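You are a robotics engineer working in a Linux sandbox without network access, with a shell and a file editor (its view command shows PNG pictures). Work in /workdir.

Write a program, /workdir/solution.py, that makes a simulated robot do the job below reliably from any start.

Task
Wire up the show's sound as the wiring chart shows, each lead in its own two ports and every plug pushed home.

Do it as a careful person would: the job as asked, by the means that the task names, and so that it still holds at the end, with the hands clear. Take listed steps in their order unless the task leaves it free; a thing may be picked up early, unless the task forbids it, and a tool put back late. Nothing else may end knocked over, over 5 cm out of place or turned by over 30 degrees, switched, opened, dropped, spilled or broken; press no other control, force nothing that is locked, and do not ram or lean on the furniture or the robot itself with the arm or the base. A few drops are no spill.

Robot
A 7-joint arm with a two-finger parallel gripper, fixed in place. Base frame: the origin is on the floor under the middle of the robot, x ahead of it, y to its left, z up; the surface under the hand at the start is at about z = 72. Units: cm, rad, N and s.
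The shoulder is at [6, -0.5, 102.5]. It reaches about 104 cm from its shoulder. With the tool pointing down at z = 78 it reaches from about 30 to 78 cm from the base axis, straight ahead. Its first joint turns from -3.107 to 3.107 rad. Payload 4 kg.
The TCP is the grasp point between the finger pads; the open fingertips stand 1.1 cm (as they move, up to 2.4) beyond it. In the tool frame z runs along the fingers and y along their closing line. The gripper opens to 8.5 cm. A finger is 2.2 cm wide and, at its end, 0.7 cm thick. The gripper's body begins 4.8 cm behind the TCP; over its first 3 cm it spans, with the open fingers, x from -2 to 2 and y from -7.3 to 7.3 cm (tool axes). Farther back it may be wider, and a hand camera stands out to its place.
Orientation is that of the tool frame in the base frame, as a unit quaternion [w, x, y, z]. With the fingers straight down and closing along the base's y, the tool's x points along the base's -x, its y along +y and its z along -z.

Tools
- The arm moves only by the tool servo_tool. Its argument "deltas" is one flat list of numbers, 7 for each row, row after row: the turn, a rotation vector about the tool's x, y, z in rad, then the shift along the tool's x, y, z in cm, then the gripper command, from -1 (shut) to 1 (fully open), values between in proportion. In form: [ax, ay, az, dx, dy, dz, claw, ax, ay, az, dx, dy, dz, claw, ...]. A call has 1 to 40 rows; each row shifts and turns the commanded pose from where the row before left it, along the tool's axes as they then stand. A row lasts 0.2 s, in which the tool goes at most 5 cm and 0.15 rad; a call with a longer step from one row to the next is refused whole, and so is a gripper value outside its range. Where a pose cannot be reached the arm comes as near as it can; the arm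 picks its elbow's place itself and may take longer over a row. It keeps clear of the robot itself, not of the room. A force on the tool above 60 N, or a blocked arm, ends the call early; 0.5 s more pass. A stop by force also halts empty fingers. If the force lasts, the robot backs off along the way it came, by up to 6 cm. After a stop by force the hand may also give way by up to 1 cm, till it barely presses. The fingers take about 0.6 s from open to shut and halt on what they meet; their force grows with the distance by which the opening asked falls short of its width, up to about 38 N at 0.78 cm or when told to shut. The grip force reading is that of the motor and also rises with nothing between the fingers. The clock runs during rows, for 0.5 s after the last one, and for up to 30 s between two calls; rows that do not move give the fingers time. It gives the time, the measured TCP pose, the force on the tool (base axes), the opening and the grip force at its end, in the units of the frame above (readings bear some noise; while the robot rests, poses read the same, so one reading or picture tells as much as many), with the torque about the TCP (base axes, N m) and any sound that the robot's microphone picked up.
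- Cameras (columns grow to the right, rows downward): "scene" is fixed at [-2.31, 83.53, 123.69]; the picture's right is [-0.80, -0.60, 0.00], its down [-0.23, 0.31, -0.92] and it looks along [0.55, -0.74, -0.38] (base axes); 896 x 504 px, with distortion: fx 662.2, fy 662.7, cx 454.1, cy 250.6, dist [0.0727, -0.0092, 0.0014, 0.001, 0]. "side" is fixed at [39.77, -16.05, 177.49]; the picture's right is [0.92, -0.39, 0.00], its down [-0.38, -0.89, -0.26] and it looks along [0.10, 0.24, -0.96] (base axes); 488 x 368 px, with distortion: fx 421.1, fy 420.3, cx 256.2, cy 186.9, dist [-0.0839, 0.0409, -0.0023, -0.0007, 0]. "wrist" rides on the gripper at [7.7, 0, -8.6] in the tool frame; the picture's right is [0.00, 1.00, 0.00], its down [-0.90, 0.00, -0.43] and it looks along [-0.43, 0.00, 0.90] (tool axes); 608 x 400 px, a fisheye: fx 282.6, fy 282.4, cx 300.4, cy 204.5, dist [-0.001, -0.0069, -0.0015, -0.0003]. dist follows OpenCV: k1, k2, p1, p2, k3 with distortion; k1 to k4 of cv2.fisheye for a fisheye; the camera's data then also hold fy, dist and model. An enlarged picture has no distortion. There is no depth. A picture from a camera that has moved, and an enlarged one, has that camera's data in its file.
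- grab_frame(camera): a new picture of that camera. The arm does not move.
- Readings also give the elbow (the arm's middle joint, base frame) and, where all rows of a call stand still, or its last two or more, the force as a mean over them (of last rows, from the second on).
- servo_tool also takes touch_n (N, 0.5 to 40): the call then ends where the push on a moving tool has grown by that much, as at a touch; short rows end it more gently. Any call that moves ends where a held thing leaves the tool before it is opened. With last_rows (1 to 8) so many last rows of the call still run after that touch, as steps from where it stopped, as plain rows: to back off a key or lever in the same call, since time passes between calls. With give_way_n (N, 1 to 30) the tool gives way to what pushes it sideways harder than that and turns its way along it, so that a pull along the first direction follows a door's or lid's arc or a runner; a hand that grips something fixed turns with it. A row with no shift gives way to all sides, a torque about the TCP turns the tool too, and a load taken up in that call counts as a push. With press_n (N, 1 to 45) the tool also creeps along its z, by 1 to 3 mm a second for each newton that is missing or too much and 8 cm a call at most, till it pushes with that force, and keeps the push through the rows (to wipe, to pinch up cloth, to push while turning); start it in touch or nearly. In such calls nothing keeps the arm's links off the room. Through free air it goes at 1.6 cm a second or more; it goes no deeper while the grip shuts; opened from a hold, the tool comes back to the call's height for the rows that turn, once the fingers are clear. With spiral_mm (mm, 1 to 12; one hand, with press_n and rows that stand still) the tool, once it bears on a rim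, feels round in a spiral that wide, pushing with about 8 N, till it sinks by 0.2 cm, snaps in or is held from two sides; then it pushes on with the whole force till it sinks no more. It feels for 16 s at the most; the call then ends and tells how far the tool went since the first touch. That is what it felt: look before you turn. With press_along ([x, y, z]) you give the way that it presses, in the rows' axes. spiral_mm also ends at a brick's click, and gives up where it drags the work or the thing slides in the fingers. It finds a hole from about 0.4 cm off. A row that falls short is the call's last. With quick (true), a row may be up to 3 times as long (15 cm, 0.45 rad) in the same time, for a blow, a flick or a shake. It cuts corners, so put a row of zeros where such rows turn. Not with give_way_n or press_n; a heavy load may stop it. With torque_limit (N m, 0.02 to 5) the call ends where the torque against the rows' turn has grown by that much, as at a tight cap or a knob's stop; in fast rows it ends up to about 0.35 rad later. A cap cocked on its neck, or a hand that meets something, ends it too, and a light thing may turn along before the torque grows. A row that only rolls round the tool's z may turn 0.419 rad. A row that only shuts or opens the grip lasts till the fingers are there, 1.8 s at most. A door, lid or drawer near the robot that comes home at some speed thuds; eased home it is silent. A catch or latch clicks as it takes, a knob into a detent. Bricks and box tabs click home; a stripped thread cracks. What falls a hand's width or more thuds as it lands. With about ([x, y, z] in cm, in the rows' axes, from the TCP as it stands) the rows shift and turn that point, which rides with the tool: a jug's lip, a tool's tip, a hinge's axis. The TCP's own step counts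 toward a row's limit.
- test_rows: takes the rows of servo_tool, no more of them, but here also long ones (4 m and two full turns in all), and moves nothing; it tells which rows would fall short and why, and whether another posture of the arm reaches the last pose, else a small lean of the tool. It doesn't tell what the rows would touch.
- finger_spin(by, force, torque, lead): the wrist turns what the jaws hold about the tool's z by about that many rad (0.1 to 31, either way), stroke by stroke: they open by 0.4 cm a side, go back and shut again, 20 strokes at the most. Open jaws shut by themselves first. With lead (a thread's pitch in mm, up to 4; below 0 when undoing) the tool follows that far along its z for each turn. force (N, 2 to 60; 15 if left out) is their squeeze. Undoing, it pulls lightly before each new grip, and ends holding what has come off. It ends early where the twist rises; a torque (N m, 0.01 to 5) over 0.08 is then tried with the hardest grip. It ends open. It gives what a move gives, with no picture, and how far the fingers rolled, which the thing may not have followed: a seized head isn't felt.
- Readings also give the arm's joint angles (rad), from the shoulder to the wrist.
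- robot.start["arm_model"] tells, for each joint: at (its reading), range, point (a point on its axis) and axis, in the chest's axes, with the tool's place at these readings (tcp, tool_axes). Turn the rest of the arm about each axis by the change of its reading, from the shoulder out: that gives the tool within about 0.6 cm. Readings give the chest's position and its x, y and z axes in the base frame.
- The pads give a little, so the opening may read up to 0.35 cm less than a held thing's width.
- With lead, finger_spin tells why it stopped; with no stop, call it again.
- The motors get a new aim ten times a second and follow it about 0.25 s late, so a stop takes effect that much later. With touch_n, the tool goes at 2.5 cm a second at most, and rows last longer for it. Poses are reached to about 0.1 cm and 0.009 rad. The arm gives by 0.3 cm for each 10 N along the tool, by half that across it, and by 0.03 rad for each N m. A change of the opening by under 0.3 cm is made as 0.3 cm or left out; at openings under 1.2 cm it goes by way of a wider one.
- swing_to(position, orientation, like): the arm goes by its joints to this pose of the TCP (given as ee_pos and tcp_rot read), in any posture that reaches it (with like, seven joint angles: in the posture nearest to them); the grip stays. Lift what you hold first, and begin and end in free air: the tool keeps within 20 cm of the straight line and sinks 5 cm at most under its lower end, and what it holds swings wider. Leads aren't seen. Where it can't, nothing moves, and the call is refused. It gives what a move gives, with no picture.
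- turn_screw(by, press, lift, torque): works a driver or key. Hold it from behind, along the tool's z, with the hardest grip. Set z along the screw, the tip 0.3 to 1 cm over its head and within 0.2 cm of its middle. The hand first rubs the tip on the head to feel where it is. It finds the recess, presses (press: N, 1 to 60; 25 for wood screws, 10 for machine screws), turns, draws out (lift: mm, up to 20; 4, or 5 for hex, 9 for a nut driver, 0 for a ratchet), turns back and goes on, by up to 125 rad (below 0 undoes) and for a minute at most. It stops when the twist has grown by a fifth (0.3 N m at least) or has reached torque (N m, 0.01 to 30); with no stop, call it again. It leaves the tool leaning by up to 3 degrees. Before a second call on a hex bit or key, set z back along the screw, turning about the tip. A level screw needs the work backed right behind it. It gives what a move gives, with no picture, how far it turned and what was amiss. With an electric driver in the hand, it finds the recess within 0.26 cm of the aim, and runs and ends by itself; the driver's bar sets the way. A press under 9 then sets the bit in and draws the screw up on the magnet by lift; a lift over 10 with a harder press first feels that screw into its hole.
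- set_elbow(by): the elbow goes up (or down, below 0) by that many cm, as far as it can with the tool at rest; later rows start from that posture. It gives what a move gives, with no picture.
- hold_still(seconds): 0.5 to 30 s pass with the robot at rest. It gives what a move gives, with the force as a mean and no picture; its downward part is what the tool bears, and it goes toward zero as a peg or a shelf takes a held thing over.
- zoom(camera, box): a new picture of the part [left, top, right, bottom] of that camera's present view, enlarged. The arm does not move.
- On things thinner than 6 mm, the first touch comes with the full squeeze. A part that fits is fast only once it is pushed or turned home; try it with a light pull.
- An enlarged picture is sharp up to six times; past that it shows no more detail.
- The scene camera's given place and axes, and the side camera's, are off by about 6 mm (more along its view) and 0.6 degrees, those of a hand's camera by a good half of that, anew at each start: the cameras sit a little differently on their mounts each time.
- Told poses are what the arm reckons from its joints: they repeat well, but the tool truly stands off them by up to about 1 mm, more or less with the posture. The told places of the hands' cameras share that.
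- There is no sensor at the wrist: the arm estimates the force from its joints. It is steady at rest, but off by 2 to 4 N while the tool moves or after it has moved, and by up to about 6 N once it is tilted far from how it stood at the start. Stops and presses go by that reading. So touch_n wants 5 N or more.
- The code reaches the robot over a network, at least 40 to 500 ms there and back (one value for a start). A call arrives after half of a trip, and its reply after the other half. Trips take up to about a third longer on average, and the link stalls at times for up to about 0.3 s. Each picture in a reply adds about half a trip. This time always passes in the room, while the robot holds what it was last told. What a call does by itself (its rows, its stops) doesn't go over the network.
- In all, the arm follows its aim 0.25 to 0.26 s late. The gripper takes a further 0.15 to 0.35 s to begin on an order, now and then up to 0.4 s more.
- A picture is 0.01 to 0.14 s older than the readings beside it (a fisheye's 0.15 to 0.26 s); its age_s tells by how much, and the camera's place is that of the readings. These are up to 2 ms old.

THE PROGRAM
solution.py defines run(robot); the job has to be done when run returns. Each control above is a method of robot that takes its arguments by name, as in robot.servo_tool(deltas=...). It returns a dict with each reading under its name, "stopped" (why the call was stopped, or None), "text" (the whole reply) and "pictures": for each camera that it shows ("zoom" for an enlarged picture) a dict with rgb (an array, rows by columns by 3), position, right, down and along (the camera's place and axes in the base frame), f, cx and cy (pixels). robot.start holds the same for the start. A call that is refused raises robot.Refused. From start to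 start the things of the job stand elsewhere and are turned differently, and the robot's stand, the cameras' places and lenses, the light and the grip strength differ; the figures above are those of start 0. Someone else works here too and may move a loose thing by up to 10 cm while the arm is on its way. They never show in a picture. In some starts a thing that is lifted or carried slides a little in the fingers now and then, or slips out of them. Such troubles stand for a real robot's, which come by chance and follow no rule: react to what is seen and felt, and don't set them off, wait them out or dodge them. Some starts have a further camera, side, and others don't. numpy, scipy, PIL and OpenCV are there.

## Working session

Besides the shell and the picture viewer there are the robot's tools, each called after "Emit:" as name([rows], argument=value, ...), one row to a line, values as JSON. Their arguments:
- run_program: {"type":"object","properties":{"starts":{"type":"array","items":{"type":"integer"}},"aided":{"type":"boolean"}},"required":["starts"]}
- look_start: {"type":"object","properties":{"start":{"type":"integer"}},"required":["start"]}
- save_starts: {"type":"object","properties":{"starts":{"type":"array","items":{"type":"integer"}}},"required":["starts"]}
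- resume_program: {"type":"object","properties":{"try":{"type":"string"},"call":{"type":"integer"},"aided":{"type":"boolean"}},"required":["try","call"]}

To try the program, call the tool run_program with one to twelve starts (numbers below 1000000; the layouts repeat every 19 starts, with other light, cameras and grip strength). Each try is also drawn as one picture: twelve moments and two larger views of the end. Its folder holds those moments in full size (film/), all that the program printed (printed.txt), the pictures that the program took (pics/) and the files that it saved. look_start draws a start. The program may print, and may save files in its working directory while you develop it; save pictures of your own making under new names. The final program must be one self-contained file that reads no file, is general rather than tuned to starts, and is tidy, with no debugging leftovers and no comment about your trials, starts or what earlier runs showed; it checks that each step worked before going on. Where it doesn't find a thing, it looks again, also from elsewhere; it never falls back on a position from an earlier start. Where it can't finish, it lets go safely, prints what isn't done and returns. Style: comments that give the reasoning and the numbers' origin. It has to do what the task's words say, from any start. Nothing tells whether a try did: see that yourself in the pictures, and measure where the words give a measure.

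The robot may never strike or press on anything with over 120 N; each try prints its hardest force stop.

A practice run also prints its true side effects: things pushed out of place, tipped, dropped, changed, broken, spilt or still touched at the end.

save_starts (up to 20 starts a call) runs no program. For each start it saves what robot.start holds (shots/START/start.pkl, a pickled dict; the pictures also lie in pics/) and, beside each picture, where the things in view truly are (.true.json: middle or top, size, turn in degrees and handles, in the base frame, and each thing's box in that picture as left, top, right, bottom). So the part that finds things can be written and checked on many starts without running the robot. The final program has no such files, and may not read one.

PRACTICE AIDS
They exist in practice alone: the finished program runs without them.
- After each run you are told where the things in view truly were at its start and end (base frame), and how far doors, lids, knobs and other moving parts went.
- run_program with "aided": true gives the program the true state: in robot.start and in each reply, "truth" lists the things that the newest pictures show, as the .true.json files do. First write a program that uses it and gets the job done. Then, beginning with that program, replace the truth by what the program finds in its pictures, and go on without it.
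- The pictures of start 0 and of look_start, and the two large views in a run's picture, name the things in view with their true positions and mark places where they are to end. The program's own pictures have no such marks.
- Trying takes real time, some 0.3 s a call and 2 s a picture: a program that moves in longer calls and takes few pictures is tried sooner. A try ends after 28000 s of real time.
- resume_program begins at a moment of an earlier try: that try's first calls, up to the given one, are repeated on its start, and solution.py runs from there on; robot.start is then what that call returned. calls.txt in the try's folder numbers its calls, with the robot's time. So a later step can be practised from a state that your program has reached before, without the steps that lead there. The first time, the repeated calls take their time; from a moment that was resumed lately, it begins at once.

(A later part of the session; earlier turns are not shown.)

```bash
cd /workdir; ls runs | tail -20; wc -l dev/src/*.py; cat dev/sum.sh; dev/sum.sh runs/018_start4 200 | head -120
```

```text
015_start85
015_start9
016_start0
016_start1
016_start11
016_start2
016_start3
016_start9
017_start28
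017_start47
017_start66
017_start9
018_start10
018_start12
018_start13
018_start4
018_start5
018_start6
018_start7
018_start8
  352 dev/src/a_core.py
  239 dev/src/b_survey.py
  122 dev/src/c_chart.py
  187 dev/src/d_leads.py
  302 dev/src/e_plan.py
   80 dev/src/f_measure.py
  400 dev/src/g_work.py
 1682 total
#!/bin/bash
# sum.sh RUNDIR : compact decisions with call numbers
awk '/^  #/{split($1,a,"#"); n=a[2]; split($3,b,"[=/]"); if(b[1]=="t")t=b[2]; next} !/^(SCAN|costs|frame|counts|CHART True)/{ if($1=="GAP"){g=$(NF-1); if(g!="None" && g<0.11) next}; if($1=="HOLD" && $2>0.55 && $4<0.3) next; print "#" n, "t" t, $0}' $1/debug.txt | sed -E 's/\[ +/[/g; s/ +\]/]/g; s/  +/ /g; s/([0-9]\.[0-9])[0-9]/\1/g; s/\. / /g; s/\.\]/]/g' | cut -c1-${2:-130}
#65 t91 GRASP green RECORDER B [-4.9 -13.7] [-4.8 -14.2 0.5] [85.2 13 -9] 2.4 cost 1.1
#94 t135 SHIFT cord green [-1.8 -14.8] 81.1 at [-3.1 -18.5 0.2] [10.6 0 0] behind 3.9 cost 1.1 by [-6 0] 0.0
#117 t170 GRASP green MIXER B [-8.1 -14.7] [-8.2 -15.2 0.3] [89.3 17 0] 2.4 cost 0.0
#145 t224 GRASP yellow STOVE OUT [-8.7 12.1] [-8.8 12.6 0.4] [-77.8 13 -6] 2.2 cost 1.3
#153 t237 HOLD 0.688831 change 0.6 tilt 10.5 [2.3 0 0.0]
#175 t274 GRASP yellow MIXER IN 1 [-6.1 13.8] [-6.3 14.3 0.4] [-68.5 13 6] 2.2 cost 1.0
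#201 t312 SHIFT cord red [-5.0 2.7] -94.9 at [-5.0 8.2 0.2] [34.1 0 0] behind 5.4 cost 1.6 by [-3 -2] 0.0
#206 t323 TROUBLE a finger came down on something
#227 t356 SHIFT barrel red [-5.0 2.4] -97.8 at [-5.0 2.6 0.6] [84.9 -7 -20] behind 0.0 cost 2.0 by [-3 -2] 30.0
#253 t395 GRASP red HOST OUT [-8.0 0.4] [-8.1 0.9 0.3] [-87.1 17 0] 2.2 cost 0.2
#281 t438 SHIFT cord red [-4.0 1.2] -76.5 at [-5.2 4.9 0.2] [24.4 0 0] behind 3.9 cost 0.9 by [-4 -1] 0.0
#311 t484 GRASP red MIXER IN 2 [-9.1 0.0] [-9.1 0.5 0.3] [-90.0 17 0] 2.2 cost 0.2
#338 t524 SHIFT cord orange [-14.5 -19.6] 98.1 at [-13.4 -25.4 0.2] [62.1 0 0] behind 5.9 cost 1.0 by [2 3] 0.0
#364 t568 GRASP orange SPEAKER IN [-16.0 -20.6] [-15.9 -21.0 0.4] [108.6 13 6] 2.4 cost 0.4
#400 t632 GRASP orange MIXER MON [-15.0 -21.7] [-14.8 -22.1 0.3] [120 17 0] 2.4 cost 0.0
#430 t679 GRASP blue GUEST OUT [-19.1 6.4] [-19.2 6.8 0.3] [-70.4 17 0] 2.2 cost 0.1
#460 t724 GRASP blue MIXER IN 3 [-17.8 11.2] [-18.1 11.6 0.3] [-48.5 17 0] 2.2 cost 0.0
#491 t773 GRASP white RECORDER A [-23.1 -5.9] [-23.0 -6.4 0.4] [108 17 3] 2.4 cost 0.1
#510 t806 TROUBLE it found no way there; nothing moved
#514 t813 TROUBLE it found no way there; nothing moved
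#518 t819 TROUBLE it found no way there; nothing moved
#522 t825 TROUBLE it found no way there; nothing moved
#527 t833 TROUBLE it found no way there; nothing moved
#531 t839 TROUBLE it found no way there; nothing moved
#535 t845 TROUBLE it found no way there; nothing moved
#539 t851 TROUBLE it found no way there; nothing moved
#543 t857 TROUBLE it found no way there; nothing moved
#547 t864 TROUBLE it found no way there; nothing moved
#551 t870 TROUBLE it found no way there; nothing moved
#555 t876 TROUBLE it found no way there; nothing moved
#559 t882 TROUBLE it found no way there; nothing moved
#563 t888 TROUBLE it found no way there; nothing moved
#568 t896 TROUBLE it found no way there; nothing moved
#572 t902 TROUBLE it found no way there; nothing moved
#576 t908 TROUBLE it found no way there; nothing moved
#580 t914 TROUBLE it found no way there; nothing moved
```

```bash
cd /workdir; cat dev/src/g_work.py
```

```text
# ------------------------------------------------------------------------------ the work

# How far a barrel may seem to stand from its port, in cm.  A picture tells it to about 0.1;
# a plug that the catch hasn't taken stops 0.3 or more short.
HOME = 0.2
STEPS = 60      # twelve plugs, with four more tries for each


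class Job:
    """Takes the plugs to their ports, one by one."""

    def __init__(self, arm, desk, wiring):
        self.arm, self.desk, self.wiring = arm, desk, wiring
        self.planner = Planner(arm, desk)
        self.colours = {name: colour for colour, ends in wiring.items() for name in ends}
        self.sizes = {colour: MINI if desk.ports[ends[0]][1] > 0 else JACK for colour, ends in wiring.items()}
        self.tries = dict.fromkeys(wiring, 0)       # steps spent on a lead since it last got on
        self.troubles = 0

    def open_ports(self, colour):
        return [name for name in self.wiring[colour] if name not in self.desk.plugged]

    def anchor(self, colour):
        """The place of the port that already holds one end of this lead, or None."""
        return next((self.desk.ports[name] for name in self.wiring[colour] if name in self.desk.plugged), None)

    # Getting about.

    def is_clear(self, way, margin):
        poses = np.array([pose for _, pose in self.arm.rows(way, 1.5)])
        here = self.desk.clearance(self.arm.aim, self.arm.opening)
        there = self.desk.clearance(way[-1], self.arm.opening)
        return self.desk.clearance(poses, self.arm.opening).min() > min(margin, here - 0.1, there - 0.1)

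    def travel(self, goal):
        """Take the empty hand to a pose, straight or else by way of a height above the boxes."""
        arm = self.arm

        def raised(pose):
            return np.r_[min(pose[0], -4), pose[1], max(pose[2], 18), pose[3:]]

        ways = [[goal], [raised(goal), goal], [raised(arm.aim), goal], [raised(arm.aim), raised(goal), goal]]
        for way in ways:
            if self.is_clear(way, 1.5) and arm.can(*way):
                break
        else:
            self.tidy_posture(goal)
            way = ways[1]
            if not arm.can(*way):
                raise Trouble("a pose is out of reach")
        if not arm.arrive(*way):
            raise Trouble("the arm was stopped on its way")

    def tidy_posture(self, near):
        """Go by the joints into the plain posture, high up and far from the boxes."""
        arm = self.arm
        arm.move(np.r_[min(arm.aim[0], -6), arm.aim[1], max(arm.aim[2], 26), arm.aim[3:]])
        arm.swing(np.r_[-15, np.clip(near[1], -28, 28), 28, near[3], 0, 0])

    # Looking.

    def tile(self, low, high, height, yaw=0.0, x=None):
        """A view of a part of the table from above it, with that part's corners."""
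        low, high = np.maximum(low, (-STRIP - 1, -99)), np.minimum(high, (0, 99))
        corners = grid((low[0], high[0] + 0.3), (low[1], high[1]), [0])
        middle = (low + high) / 2
        pose = viewing_pose(self.arm, corners, (x or min(middle[0], -6), middle[1], height), yaw)
        self.travel(pose)
        if height > 30 and not self.arm.is_plain():
            go_high(self.arm, pose)
        return self.arm.look(corners), low, high

    def top_view(self, tiles):
        loose = {colour: (size, len(self.open_ports(colour))) for colour, size in self.sizes.items()
                 if self.open_ports(colour)}
        note('top', tiles=[(len(_SPY.log), t[0].picture, t[1], t[2]) for t in tiles], plugged=dict(self.desk.plugged))
        return TopView(tiles, loose, [self.desk.ports[name] for name in self.desk.plugged])

    def scan(self):
        """The whole table before the boxes, in overlapping tiles.

        After each trouble the camera changes between two sets of places.  The second is
        farther back, and so sees under the plugs that are in their ports.
        """
        stations, half, x = (((27, -2, -31), 17, None), ((33, 11, -12, -36), 14, -23))[self.troubles % 2]
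        return self.top_view([self.tile((-STRIP - 1, y - half), (0, y + half), 38, x=x)
                              for y in stations[::1 if self.arm.aim[1] > 0 else -1]])

    def look_again(self, grasp):
        """A close view of a plug that is about to be taken, and the plug as seen in it."""
        plug = grasp.plug
        top = self.top_view([self.tile(plug.middle[:2] - 6, plug.middle[:2] + 6, 27, grasp.pose[3])])
        for seen in top.plugs:
            if seen.colour == plug.colour and np.linalg.norm(seen.middle - plug.middle) < 1.1:
                return top, seen
        self.planner.failed.append(grasp)
        raise Trouble(f"the {plug.colour} plug is not where it was seen")

    def gap_at(self, name):
        """How far the plug in this port stands out, or None if none is seen from three sides."""
        port = self.desk.ports[name]
        patch = port + grid((-6.5, 0.5), (-2.5, 2.5), (-1, 1))
        for aside in (0, -7, 7):
            self.travel(viewing_pose(self.arm, patch, port + (-6, aside, 24)))
            note('seat', name=name)
            gap = measure_gap(self.arm.look(patch), port, self.sizes[self.colours[name]])
            say('GAP', name, gap, FIT)
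            if gap is not None:
                return gap
        return None

    # Handling.

    @contextlib.contextmanager
    def holding(self, grasp):
        """Take hold of a thing on the table.  Whatever happens then, let go in the end."""
        arm = self.arm
        arm.opening = grasp.opening
        self.planner.failed.append(grasp)       # if the place comes up again, this didn't work
        self.travel(grasp.above(7))
        try:
            if not (arm.arrive(grasp.above(1.6), step=2.5) and arm.move(grasp.pose, step=0.6, rest=2)):
                raise Trouble("the arm was stopped over the table")
            # The arm is soft: on a cord, 0.45 cm thick, it stays high and feels next to nothing.
            if arm.measured()[2] > grasp.pose[2] + 0.3:
                raise Trouble("a finger came down on something")
            if grasp.kind == "plug":
                arm.grip(0.0)
            else:
                # A little lower still.  That puts some 5 N on a cord, and keeps leaning fingers
                # on the table as they shut.
                arm.move(shifted(grasp.pose, (0, 0, -0.12)), rest=1)
                if grasp.kind == "barrel":
                    arm.opening = 0.0
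                    arm.move(arm.aim, rest=6)
            if grasp.kind != "cord":
                self.check_grip(grasp.plug.size)
            yield
        finally:
            self.let_go(grasp.opening and grasp.opening + 0.4)

    def is_held(self, size):
        # The pads give, so the reading may be up to 0.35 short.
        return -0.35 < self.arm.reply["opening"] - 2 * size[0] < 0.15

    def check_grip(self, size):
        if not self.is_held(size):
            raise Trouble(f"the fingers are {self.arm.reply['opening']:.2f} cm apart, not {2 * size[0]:.2f}")

    def let_go(self, opening):
        """Open the fingers, if they are shut on something, and draw them straight back."""
        arm = self.arm
        if arm.opening == 0 < opening:
            arm.grip(opening)
        arm.aim = arm.measured()
        away = shifted(arm.aim, (-0.5 * (arm.aim[0] > -3 and arm.aim[2] > 2), 0, 0))
        arm.move(away, shifted(away, -7 * tool_axes(away)[:, 2]), step=2)

    def shift(self, top, grasp):
        """Get a plug out into the open, by its barrel or by its cord."""
        arm, plug = self.arm, grasp.plug
        if grasp.kind == "barrel":      # there is little room round it, so look closely
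            rough, grasp = grasp, self.planner.barrel_pinch(*self.look_again(grasp))
            if grasp is None:
                self.planner.failed.append(rough)
                raise Trouble("seen from close by, the plug can't be pinched")
            grasp.plug = plug
            self.planner.set_goal(top, top.trace(plug), grasp, self.anchor(plug.colour))
            # Just over the other leads.
            way = [grasp.above(1.4), shifted(grasp.goal, (0, 0, 1.4)), shifted(grasp.goal, (0, 0, 0.2))]
        else:
            way = [shifted(grasp.goal, (0, 0, -0.12))]
        say('SHIFT', grasp.kind, plug.colour, plug.middle[:2], np.degrees(wrap(plug.yaw)), 'at', grasp.pose[:3], np.degrees(wrap(grasp.pose[3:])), 'behind', grasp.behind, 'cost', grasp.cost, 'by', (grasp.goal - grasp.pose)[:2], np.degrees(grasp.goal[3] - grasp.pose[3]))
        with self.holding(grasp):
            if not (self.is_clear(way, 0.3) and arm.can(*way)):
                raise Trouble("no way to an open place was found")
            arm.move(*way, step=0.6, touch_n=15)        # a snag stops the hand before it can tear

    def carry(self, first, last):
        """Take a plug through the first poses, turn it well away from the boxes and go on
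        through the last ones.  It passes over the cords that arch out of the ports."""
        arm = self.arm
        for x, z in ((-10, 6.5), (-8, 8), (-13, 6.5), (-7, 12), (-10, 16)):
            out, turned = [np.r_[min(pose[0], x), pose[1], z, pose[3:]] for pose in (first[-1], last[0])]
            for way in ([*first, turned, *last], [*first, out, turned, *last]):
                if self.is_clear(way[:-1], 1.0) and arm.can(*way):
                    if not arm.arrive(*way, step=2.5):
                        raise Trouble("the plug slipped out, or the arm was stopped")
                    return
        raise Trouble("no way was found to carry the plug")

    def press(self, force, spiral=3):
        """Feel for the hole and push with that force; True if the plug was heard to snap in."""
        arm = self.arm
        reply = arm.call("servo_tool", deltas=arm.deltas([np.zeros(6)] * 3), press_n=force, spiral_mm=spiral,
                         press_along=tool_axes(arm.aim)[0].tolist())
        arm.aim = arm.measured()
        return "snap" in reply["text"]

    def before_port(self, hold, port, back):
        """The hand's pose that has the barrel's front that far before the port."""
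        roll = self.planner.port_roll(hold, port)
        if roll is None:
            raise Trouble("the port can't be reached with the plug held like this")
        return self.arm.unwound(hold.pose(port - (back, 0, 0), roll))

    def line_up(self, grasp, hold, port):
        """Measure the plug in the fingers, and set its pin 1.5 cm before the port.

        It may have lain askew on a cord, or have slid on the way.  Gives the new hold.
        """
        arm, size = self.arm, grasp.plug.size
        for _ in range(3):
            self.check_grip(size)
            ends = hold.at(np.array([-BARREL - SLEEVE, size[2] + 1.2]))[:, None] + [(0, -1.5, 0), (0, 1.5, 0)]
            note('hand', hold=hold, plug=grasp.plug, pose=arm.measured())
            view = arm.look(placed(arm.measured(), ends.reshape(-1, 3)))
            seen = measure_hold(view, arm.measured(), hold, size) or hold
            change, hold = np.linalg.norm(seen.at(size[2]) - hold.at(size[2])), seen
            say('HOLD', FIT, 'change', change, 'tilt', np.degrees(hold.tilt), hold.front)
            if change < 0.3:
                break
            arm.arrive(self.before_port(hold, port, size[2] + 1.5), step=1.2)
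        return hold

    def insert(self, grasp, hold, port):
        """From before the port, get the pin into its hole and push; True if it snapped in."""
        arm, pin = self.arm, grasp.plug.size[2]
        for spiral in (3, 6):
            hold = self.line_up(grasp, hold, port)
            arm.move(self.before_port(hold, port, pin + 0.3), step=1.2)
            if self.press(PUSH, spiral):
                return True
            say('NOSNAP', placed(arm.aim, hold.front[None])[0] - port)
            if placed(arm.aim, hold.front[None])[0, 0] > 0.5 - pin:     # in, but not home
                return False
            arm.arrive(shifted(arm.aim, (-1, 0, 0)), self.before_port(hold, port, pin + 1.5), step=1.2)
        raise Trouble("the pin did not find the hole")

    def plug_in(self, rough, name):
        """Take a plug from the table to the port of that name."""
        arm, port = self.arm, self.desk.ports[name]
        top, plug = self.look_again(rough)
        grasp = self.planner.for_plugging(top, plug, port)
        if grasp is None or grasp.cost > rough.cost + 2:
            self.planner.failed.append(rough)
            raise Trouble("seen from close by, the plug can't be taken")
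        say('GRASP', plug.colour, name, plug.middle[:2], grasp.pose[:3], np.degrees(wrap(grasp.pose[3:])), grasp.opening, 'cost', grasp.cost)
        pin = plug.size[2]
        with self.holding(grasp):
            grasp.pose = arm.measured()
            hold, lifted = grasp.hold(), [grasp.above(6)]
            if top.read(top.heights(plug), plug.at(BARREL / 2 + np.linspace(0, pin, 12))).any():
                # Draw the pin out from under the cord that crosses it, or it would hook it.
                back = np.r_[-pin * heading(plug.yaw), 0, 0, 0]
                say('BACKOUT')
                if self.is_clear([grasp.above(0.3) + back], 0.3):
                    lifted = [grasp.above(0.3) + back, grasp.above(6) + back]
            try:
                self.carry(lifted, [self.before_port(hold, port, pin + 1.5)])
                snapped = self.insert(grasp, hold, port)
            except Trouble as trouble:
                say('PUTBACK', trouble)
                if self.is_held(plug.size) and arm.aim[2] > 2:      # lay it back, don't drop it
                    self.carry([shifted(arm.aim, (-3, 0, 0))], [grasp.above(6), grasp.above(0.5)])
                raise
        self.desk.plugged[name] = None
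        self.see_home(name, HOME if snapped else 0)
        self.planner.failed.remove(grasp)
        self.tries[plug.colour] = 0

    def push_home(self, name, gap):
        """Take a plug that stands out of its port again, and push it as hard as a plug needs.

        The hand starts with more tilt, as it sags more.
        """
        arm, tilt = self.arm, rad(23)
        hold = Hold(Hold((0, 0, -0.45), tilt).at(BARREL / 2 + 0.7), tilt)
        del self.desk.plugged[name]     # no obstacle, for now
        try:
            pose = self.before_port(hold, self.desk.ports[name], gap)
            arm.opening = 2.4
            self.travel(shifted(pose, -7 * tool_axes(pose)[:, 2]))
            if arm.arrive(pose, step=1.5):
                arm.grip(0.0)
                if self.is_held(self.sizes[self.colours[name]]):
                    say('AGAIN', self.press(HARD_PUSH))
            self.let_go(2.4)
        finally:
            self.desk.plugged[name] = gap

    def see_home(self, name, allowed=HOME):
        """Look at a port, and push its plug again as long as it stands out farther than allowed."""
        for pushes_left in (2, 1, 0):
            gap = self.gap_at(name)
            if gap is None:
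                self.desk.plugged.pop(name, None)
                raise Trouble(f"there is no plug in {name}")
            self.desk.plugged[name] = gap
            if gap < allowed or not pushes_left:
                return
            self.push_home(name, gap)
            allowed = HOME

    # Choosing.

    def fetch(self, top, colour):
        """Deal with a lead whose loose plug isn't seen."""
        tries, anchor = self.tries[colour], self.anchor(colour)
        if tries == 1:
            raise Trouble(f"no {colour} plug is seen")     # so first look from elsewhere
        for name in self.open_ports(colour) if tries % 4 == 3 else []:
            if self.gap_at(name) is not None:       # it is in after all
                return self.see_home(name)
        ends = [end for end in top.cord_ends(colour, self.sizes[colour])
                if anchor is None or np.linalg.norm((end.middle - anchor)[:2] - (-2, 0)) > 4]
        ends = [end for end in ends if end.middle[0] < 1 - STRIP] or ends
        say('ENDS', colour, [end.middle[:2].round(1) for end in ends])
        grasp = ends and self.planner.for_shifting(top, ends[tries % len(ends)], anchor)
        if not grasp:
            raise Trouble(f"neither a {colour} plug nor a hold on its cord is seen")
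        self.shift(top, grasp)

    def step(self):
        """Look at the table and do the next thing that brings a plug to its port."""
        top = self.scan()
        # Where faint plugs have led to nothing, they are set aside for a while.
        loose = {colour: [plug for plug in top.plugs if plug.colour == colour
                          and (plug.score > SURE or self.tries[colour] % 4 < 2)]
                 for colour in self.wiring if self.open_ports(colour)}
        say('SCAN', ' '.join('%s(%.1f %.1f %d %.2f)' % (p.colour[0], *p.middle[:2], np.degrees(wrap(p.yaw)), p.score) for p in top.plugs))

        def urgency(colour):
            # Plugged leads hang over the table, so those nearest the boxes go first.  A lead
            # that is begun is finished, unless it keeps giving trouble.
            nearest = max((plug.middle[0] for plug in loose[colour]), default=0)
            return self.tries[colour] // 6, len(self.open_ports(colour)), -nearest

        colour = min(loose, key=urgency)
        self.tries[colour] += 1
        plugs = loose[colour]
        if not plugs:
            return self.fetch(top, colour)
        # The first plug is best the one nearer the table's edge, and goes to the outer port:
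        # that way its cord drags the second plug least, and not over the edge.
        name = max(self.open_ports(colour), key=lambda name: abs(self.desk.ports[name][1]))
        outermost = min(plug.middle[0] for plug in plugs)

        def best(grasps):
            return min(filter(None, grasps), default=None, key=lambda grasp: (
                grasp.cost + min(0.15 * (grasp.plug.middle[0] - outermost), 0.6) + 2 * (grasp.plug.score < SURE)))

        grasp = best(self.planner.for_plugging(top, plug, self.desk.ports[name]) for plug in plugs)
        if grasp is None or grasp.cost > 2:
            shift = best(self.planner.for_shifting(top, plug, self.anchor(colour)) for plug in plugs)
            say('costs', colour, grasp and grasp.cost, shift and (shift.kind, round(shift.cost, 2)))
            if shift and (grasp is None or shift.cost < grasp.cost):
                return self.shift(top, shift)
        if grasp is None:
            raise Trouble(f"no hold on the {colour} lead is found")
        self.plug_in(grasp, name)

    def work(self):
        """Plug everything in, then look at each port again: later cords tug at earlier plugs."""
        for _ in range(STEPS):
            try:
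                if len(self.desk.plugged) < len(self.colours):
                    self.step()
                    continue
                for name in self.desk.ports:
                    self.see_home(name)
                break
            except (Trouble, self.arm.robot.Refused) as trouble:
                say('TROUBLE', trouble)
                self.troubles += 1

    def undone(self):
        """A line for each port that isn't as the chart shows."""
        gaps = self.desk.plugged
        return [f"the {colour} plug is not {'known to be home in' if name in gaps else 'in'} {name}"
                for name, colour in self.colours.items() if gaps.get(name) is None or gaps[name] > HOME]


def run(robot):
    arm = Arm(robot)
    try:
        desk = Desk(find_ports(arm))
        note('ports', ports=desk.ports)
        wiring = read_chart(arm)
        say('CHART', wiring == WIRING or wiring)
    except (Trouble, robot.Refused) as trouble:
        print(f"Not done: nothing is plugged in, as {trouble}.")
        return
    job = Job(arm, desk, wiring)
    job.work()
    arm.move(np.r_[min(arm.aim[0], -10), arm.aim[1], max(arm.aim[2], 25), arm.aim[3:]])
    undone = job.undone()
    print(f"Not done: {'; '.join(undone)}." if undone else "All six leads are plugged in as the chart shows.")
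```

```bash
cd /workdir; cat dev/src/a_core.py
```

```text
"""Patch the six leads between the sound boxes as the wiring chart shows.

The hand camera finds the row of ports and, from the same pictures, its own true place on
the hand.  Each plug is then looked for on the table, taken by its barrel, measured in the
fingers, felt into its port and pushed until it is home.  A plug that can't be taken where
it lies is first moved into the open.  At the end every port is looked at again.

Lengths are in cm, angles in rad.  Once the ports are found, all places are in the "desk
frame": the box fronts are the plane x = 0, x points into them, y runs to the left along
them and z = 0 is the table top.  A pose of the hand is (x, y, z, yaw, tilt, roll): the
middle of the shut fingertips, the heading of the hand's camera side, how far the fingers
point ahead of straight down, and the roll about the heading.
"""
import contextlib
import itertools

import cv2
import numpy as np
from PIL import Image, ImageDraw, ImageFont
from scipy import ndimage, optimize
from scipy.spatial.transform import Rotation

rad = np.radians

TABLE_Z = 72.0      # the task's figure for the table top, base frame
TIP = 2.4           # the task's figure: shut fingertips beyond the TCP
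FULL_OPEN = 8.5
STILL = 3           # rows of rest (0.2 s each) that let the arm settle for a picture

# The equipment, as measured in enlarged pictures.  The ports' places along the row only
# tell which ring is which; each port is measured anew.
PORT_PATTERN = {
    "HOST OUT": 36.0, "GUEST OUT": 28.0, "STOVE OUT": 20.0,
    "MIXER IN 1": 11.8, "MIXER IN 2": 7.4, "MIXER IN 3": 3.0,
    "MIXER A": -3.0, "MIXER B": -7.4, "MIXER MON": -11.8,
    "RECORDER A": -20.3, "RECORDER B": -25.1, "SPEAKER IN": -35.7,
}
PORT_Z = 4.0        # ports above the table
RING_R = 0.87       # the grey ring round each port

# The two sizes of plug: the barrel's radius, and the pin's radius and length.  The mini
# plugs belong in the six ports on the left, whose holes are the narrow ones.  Behind each
# barrel a black sleeve leads to the cord.
MINI, JACK = (0.6, 0.175, 1.4), (0.7, 0.32, 3.0)
BARREL, SLEEVE, CORD_R = 2.8, 1.0, 0.225
CORD_LENGTH = 48.0
STRIP = 28.0        # depth of the table before the boxes


class Trouble(Exception):
    """A step did not work; the text says what was seen or felt."""


# ---------------------------------------------------------------------------- geometry

def wrap(angle):
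    return (angle + np.pi) % (2 * np.pi) - np.pi


def unit(v):
    return v / np.linalg.norm(v, axis=-1, keepdims=True)


def heading(yaw):
    return np.stack([np.cos(yaw), np.sin(yaw), np.zeros_like(yaw)], -1)


def flat(places, z=0.0):
    """Points at height z from places on the table that are given as x + iy."""
    return np.stack([places.real, places.imag, np.full(places.shape, z)], -1)


def tool_axes(pose):
    """The tool's x, y, z as columns, for one pose or an array of them."""
    angles = np.asarray(pose, float)[..., [3, 5, 4]] * [1, 1, -1]
    return Rotation.from_euler("ZXY", angles).as_matrix() * [1, -1, -1]


def pose_from(tip, axes, near_yaw):
    yaw, roll, pitch = Rotation.from_matrix(axes * [1, -1, -1]).as_euler("ZXY")
    return np.r_[tip, near_yaw + wrap(yaw - near_yaw), -pitch, roll]


def shifted(pose, shift):
    return np.r_[pose[:3] + shift, pose[3:]]


def grid(*values):
    """Every combination of the values, one to a row."""
    return np.array(list(itertools.product(*values)), float)


class Frame:
    """A level frame, given by its origin and its yaw in the base frame."""

    def __init__(self, x=0.0, y=0.0, yaw=0.0):
        self.origin = np.array([x, y, TABLE_Z])
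        self.yaw = yaw
        self.axes = Rotation.from_euler("z", yaw).as_matrix()

    def from_base(self, points):
        return (np.asarray(points) - self.origin) @ self.axes

    def to_base(self, points):
        return np.asarray(points) @ self.axes.T + self.origin


class View:
    """A picture with its camera placed in a frame.

    mount corrects the told place: a rotation vector and a shift, in the camera's own axes.
    """

    def __init__(self, picture, frame, mount=np.zeros(6)):
        self.picture = picture
        self.rgb = picture["rgb"]
        told = np.column_stack([picture[k] for k in ("right", "down", "along")])
        self.position = frame.from_base(picture["position"] + told @ mount[3:])
        self.axes = frame.axes.T @ told @ Rotation.from_rotvec(mount[:3]).as_matrix()
        self.f = np.array([picture["f"], picture.get("fy", picture["f"])])
        self.centre = np.array([picture["cx"], picture["cy"]])

    def project(self, points):
        return self.pixels((points - self.position) @ self.axes)

    def pixels(self, local):
        """Pixels of points that are given in the camera's own axes."""
        xy, depth = local[..., :2], local[..., 2:]
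        model, k = self.picture.get("model"), self.picture.get("dist")
        if model == "fisheye":
            r = np.linalg.norm(xy, axis=-1, keepdims=True) + 1e-9
            t = np.arctan2(r, depth)
            xy = xy / r * t * np.polyval(np.r_[k[::-1], 1], t * t)
        else:
            xy = xy / np.maximum(depth, 1e-3)
            if model == "radial":       # the tangential terms are under a pixel
                r2 = np.minimum((xy * xy).sum(-1, keepdims=True), 2.0)
                xy = xy * np.polyval([k[4], k[1], k[0], 1], r2)
        return xy * self.f + self.centre

    def rays(self, pixels):
        """Unit rays through pixels of an enlarged (so undistorted) picture."""
        xy = (np.asarray(pixels) - self.centre) / self.f
        return unit(xy @ self.axes[:, :2].T + self.axes[:, 2])

    def on_plane(self, pixels, axis, level):
        """Where those rays meet the plane on which that coordinate has that level."""
        rays = self.rays(pixels)
        return self.position + rays * ((level - self.position[axis]) / rays[..., axis, None])

    def sample(self, points):
        """The colours at a 2-D array of points, and which of them lie in the picture."""
        px = self.project(points).astype(np.float32)
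        seen = ((px > 0) & (px < np.array(self.rgb.shape[1::-1]) - 1)).all(-1)
        seen &= unit(points - self.position) @ self.axes[:, 2] > 0.5
        colours = cv2.remap(self.rgb, px[..., 0], px[..., 1], cv2.INTER_LINEAR,
                            borderMode=cv2.BORDER_REPLICATE)
        return colours.astype(np.float32), seen


# ------------------------------------------------------------------------------ the arm

class Arm:
    """The robot's controls, with poses in a frame of our choice."""

    def __init__(self, robot):
        self.robot = robot
        self.reply = start = robot.start
        self.frame = Frame()
        self.mount = np.zeros(6)
        self.opening = FULL_OPEN
        model = start["arm_model"]
        joints = np.array(model["point"]) @ np.array(start["chest axes"]) + start["chest position"]
        self.shoulder = joints[1]
        self.upper_arm = np.linalg.norm(joints[3] - joints[1])
        self.forearm = np.linalg.norm(joints[5] - joints[3])
        self.wrist_to_tip = np.linalg.norm(joints[5] - start["ee_pos"]) + TIP
        # With the elbow up, the yaw is the sum of the first and the last joint.  Counting
        # it on from there, without wrapping, keeps every turn inside that joint's range.
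        self.aim = np.zeros(6)
        self.aim[3] = self.azimuth(self.frame.from_base(start["ee_pos"])) + start["joint angles"][6]
        self.aim = self.measured()
        self.lens = View(start["pictures"]["wrist"], self.frame)
        axes = tool_axes(self.aim)
        self.told_camera = ((self.lens.position - self.aim[:3]) @ axes, axes.T @ self.lens.axes)

    def measured(self):
        w, x, y, z = self.reply["tcp_rot"]
        axes = self.frame.axes.T @ Rotation.from_quat([x, y, z, w]).as_matrix()
        tip = self.frame.from_base(self.reply["ee_pos"]) + TIP * axes[:, 2]
        return pose_from(tip, axes, self.aim[3])

    def force(self):
        return np.array(self.reply.get("mean force", self.reply["wrist_force"])) @ self.frame.axes

    def use_frame(self, frame):
        self.aim[:3] = frame.from_base(self.frame.to_base(self.aim[:3]))
        self.aim[3] += self.frame.yaw - frame.yaw
        self.frame = frame

    def camera_in_tool(self):
        """The hand camera's place (from the fingertips) and axes, in the tool's axes."""
        place, axes = self.told_camera
        turn = Rotation.from_rotvec(self.mount[:3]).as_matrix()
        return place + axes @ self.mount[3:], axes @ turn

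    # Reach.

    def azimuth(self, points):
        """The heading from the shoulder to the points; it doesn't jump anywhere in front."""
        d = self.frame.to_base(points) - self.shoulder
        return np.arctan2(d[..., 1], d[..., 0]) - self.frame.yaw

    def unwound(self, poses):
        """The same poses, with yaws that put the last joint inside its range."""
        poses = np.array(poses, float)
        azimuth = self.azimuth(poses[..., :3] - self.wrist_to_tip * tool_axes(poses)[..., 2])
        poses[..., 3] = azimuth + wrap(poses[..., 3] - azimuth)
        return poses

    def strain(self, poses):
        """How hard poses are on the arm, elbow up: 0 is easy, from 1 on they are shunned.

        Joint 4 lets the wrist be 24.4 to 73.5 cm from the shoulder, joint 6 bends 2.04 rad
        and joint 7 turns 3.05 rad.  Near those ends the arm swings its elbow far out.
        """
        axes = tool_axes(poses)
        wrist = poses[..., :3] - self.wrist_to_tip * axes[..., 2]
        line = wrist - self.frame.from_base(self.shoulder)
        span = np.linalg.norm(line, axis=-1)
        corner = (self.forearm ** 2 + span ** 2 - self.upper_arm ** 2) / (2 * self.forearm * span)
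        slope = np.arcsin(line[..., 2] / span) - np.arccos(np.clip(corner, -1, 1))
        azimuth = self.azimuth(wrist)
        forearm = heading(azimuth) * np.cos(slope)[..., None]
        forearm[..., 2] = np.sin(slope)
        bend = np.arccos(np.clip((forearm * axes[..., 2]).sum(-1), -1, 1))
        twist = np.abs(wrap(poses[..., 3] - azimuth))
        over_base = np.linalg.norm(line[..., :2], axis=-1)
        return np.max([(32 - span) / 6.5, (span - 66) / 6, (bend - 1.6) / 0.3, (twist - 2.0) / 0.95,
                       (22 - over_base) / 10, np.zeros_like(span)], axis=0)

    # Moving.

    def call(self, name, **arguments):
        self.reply = getattr(self.robot, name)(**arguments)
        return self.reply

    def rows(self, poses, step, turn=0.14):
        """Rows from the present aim through the poses, each with the pose it ends at."""
        rows, last = [], self.aim
        for goal in poses:
            start, change = last, goal - last
            angle = np.linalg.norm(change[3:])
            plain_roll = not np.any(np.abs(np.r_[start[4:], goal[4:], change[:3]]) > 1e-6)
            count = max((np.linalg.norm(change[:3]) + TIP * np.linalg.norm(change[4:])) / step,
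                        angle * (1 + abs(np.sin(goal[5]))) ** 0.5 / (0.4 if plain_roll else turn))
            for share in np.linspace(0, 1, int(count) + 2)[1:]:
                pose = start + share * change
                a, b = tool_axes(last), tool_axes(pose)
                shift = (pose[:3] - TIP * b[:, 2] - last[:3] + TIP * a[:, 2]) @ a
                rows.append((np.r_[Rotation.from_matrix(a.T @ b).as_rotvec(), shift], pose))
                last = pose
        return rows

    def deltas(self, steps):
        claw = 2 * self.opening / FULL_OPEN - 1
        return [float(v) for step in steps for v in (*step, claw)]

    def can(self, *poses):
        """Whether the arm, from its present posture, can follow this way."""
        for step, turn in ((4.0, 0.14), (8.0, 0.3), (20.0, 0.7)):
            rows = self.rows(poses, step, turn)
            if len(rows) <= 40:
                break
        try:
            reply = self.robot.test_rows(deltas=self.deltas(r for r, _ in rows))
        except self.robot.Refused:
            return False
        return "fall short" not in reply["text"]

    def move(self, *poses, step=4.0, rest=0, **options):
        """Go through the poses, step cm to a row, then stand for rest rows.

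        Gives False if the arm was stopped or fell short.
        """
        rows = self.rows(poses, step) + [(np.zeros(6), poses[-1])] * rest
        for i in range(0, len(rows), 40):
            part = rows[i:i + 40]
            reply = self.call("servo_tool", deltas=self.deltas(r for r, _ in part), **options)
            self.aim = part[-1][1]
            if reply["stopped"] or "out of reach" in reply["text"]:
                self.aim = self.measured()
                return False
        return True

    def arrive(self, *poses, step=4.0):
        """Move, and come to rest exactly at the last pose, which has to be in free air.

        Rows count from the robot's own aim, and that shifts when the hand bears on
        something.  A miss beyond the task's 0.1 cm and 0.009 rad is such a shift.
        """
        if not self.move(*poses, step=step, rest=STILL):
            return False
        miss = np.abs(self.measured() - self.aim)
        if miss[:3].max() < 0.12 and miss[3:].max() < 0.011:
            return True
        self.aim = self.measured()
        return self.move(poses[-1], rest=STILL)

    def grip(self, opening):
        """Drive the fingers to this opening; gives the opening that they reached."""
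        self.opening = opening
        return self.call("servo_tool", deltas=self.deltas([np.zeros(6)]))["opening"]

    def swing(self, pose):
        """Go to the pose by the joints, into the plain posture with the elbow up."""
        pose = self.unwound(pose)
        axes = self.frame.axes @ tool_axes(pose)
        azimuth = self.azimuth(pose[:3])
        like = [azimuth + self.frame.yaw, 0.4, 0.0, 1.7, 0.0, 1.0, pose[3] - azimuth]
        self.call("swing_to", position=(self.frame.to_base(pose[:3]) - TIP * axes[:, 2]).tolist(),
                  orientation=np.roll(Rotation.from_matrix(axes).as_quat(), 1).tolist(),
                  like=[float(q) for q in like])
        self.aim = pose
        self.aim = self.measured()

    def is_plain(self):
        """Whether the elbow is about up and the wrist not turned over, as strain assumes."""
        q = self.reply["joint angles"]
        return q[1] > -0.45 and abs(q[2]) < 0.7 and abs(q[4]) < 1.3

    # Looking.

    def pixels_from(self, poses, points):
        """Where the points would lie in the hand camera's picture: poses by points by 2."""
        place, camera_axes = self.camera_in_tool()
        local = (points - poses[:, None, :3]) @ tool_axes(poses)
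        return self.lens.pixels((local - place) @ camera_axes)

    def look(self, points):
        """An enlarged picture from the hand camera, just wide enough for the points.

        The picture is a quarter of a second old, so the move before it has to end with
        STILL rows of rest.
        """
        px = self.pixels_from(self.measured()[None], np.asarray(points, float))[0]
        size = np.array(self.lens.rgb.shape[1::-1])
        low = np.clip(px.min(0), 1, size - 42)
        high = np.clip(px.max(0), low + 40, size - 1)
        picture = self.robot.zoom(camera="wrist", box=np.r_[low, high].tolist())["pictures"]["zoom"]
        return View(picture, self.frame, self.mount)
```

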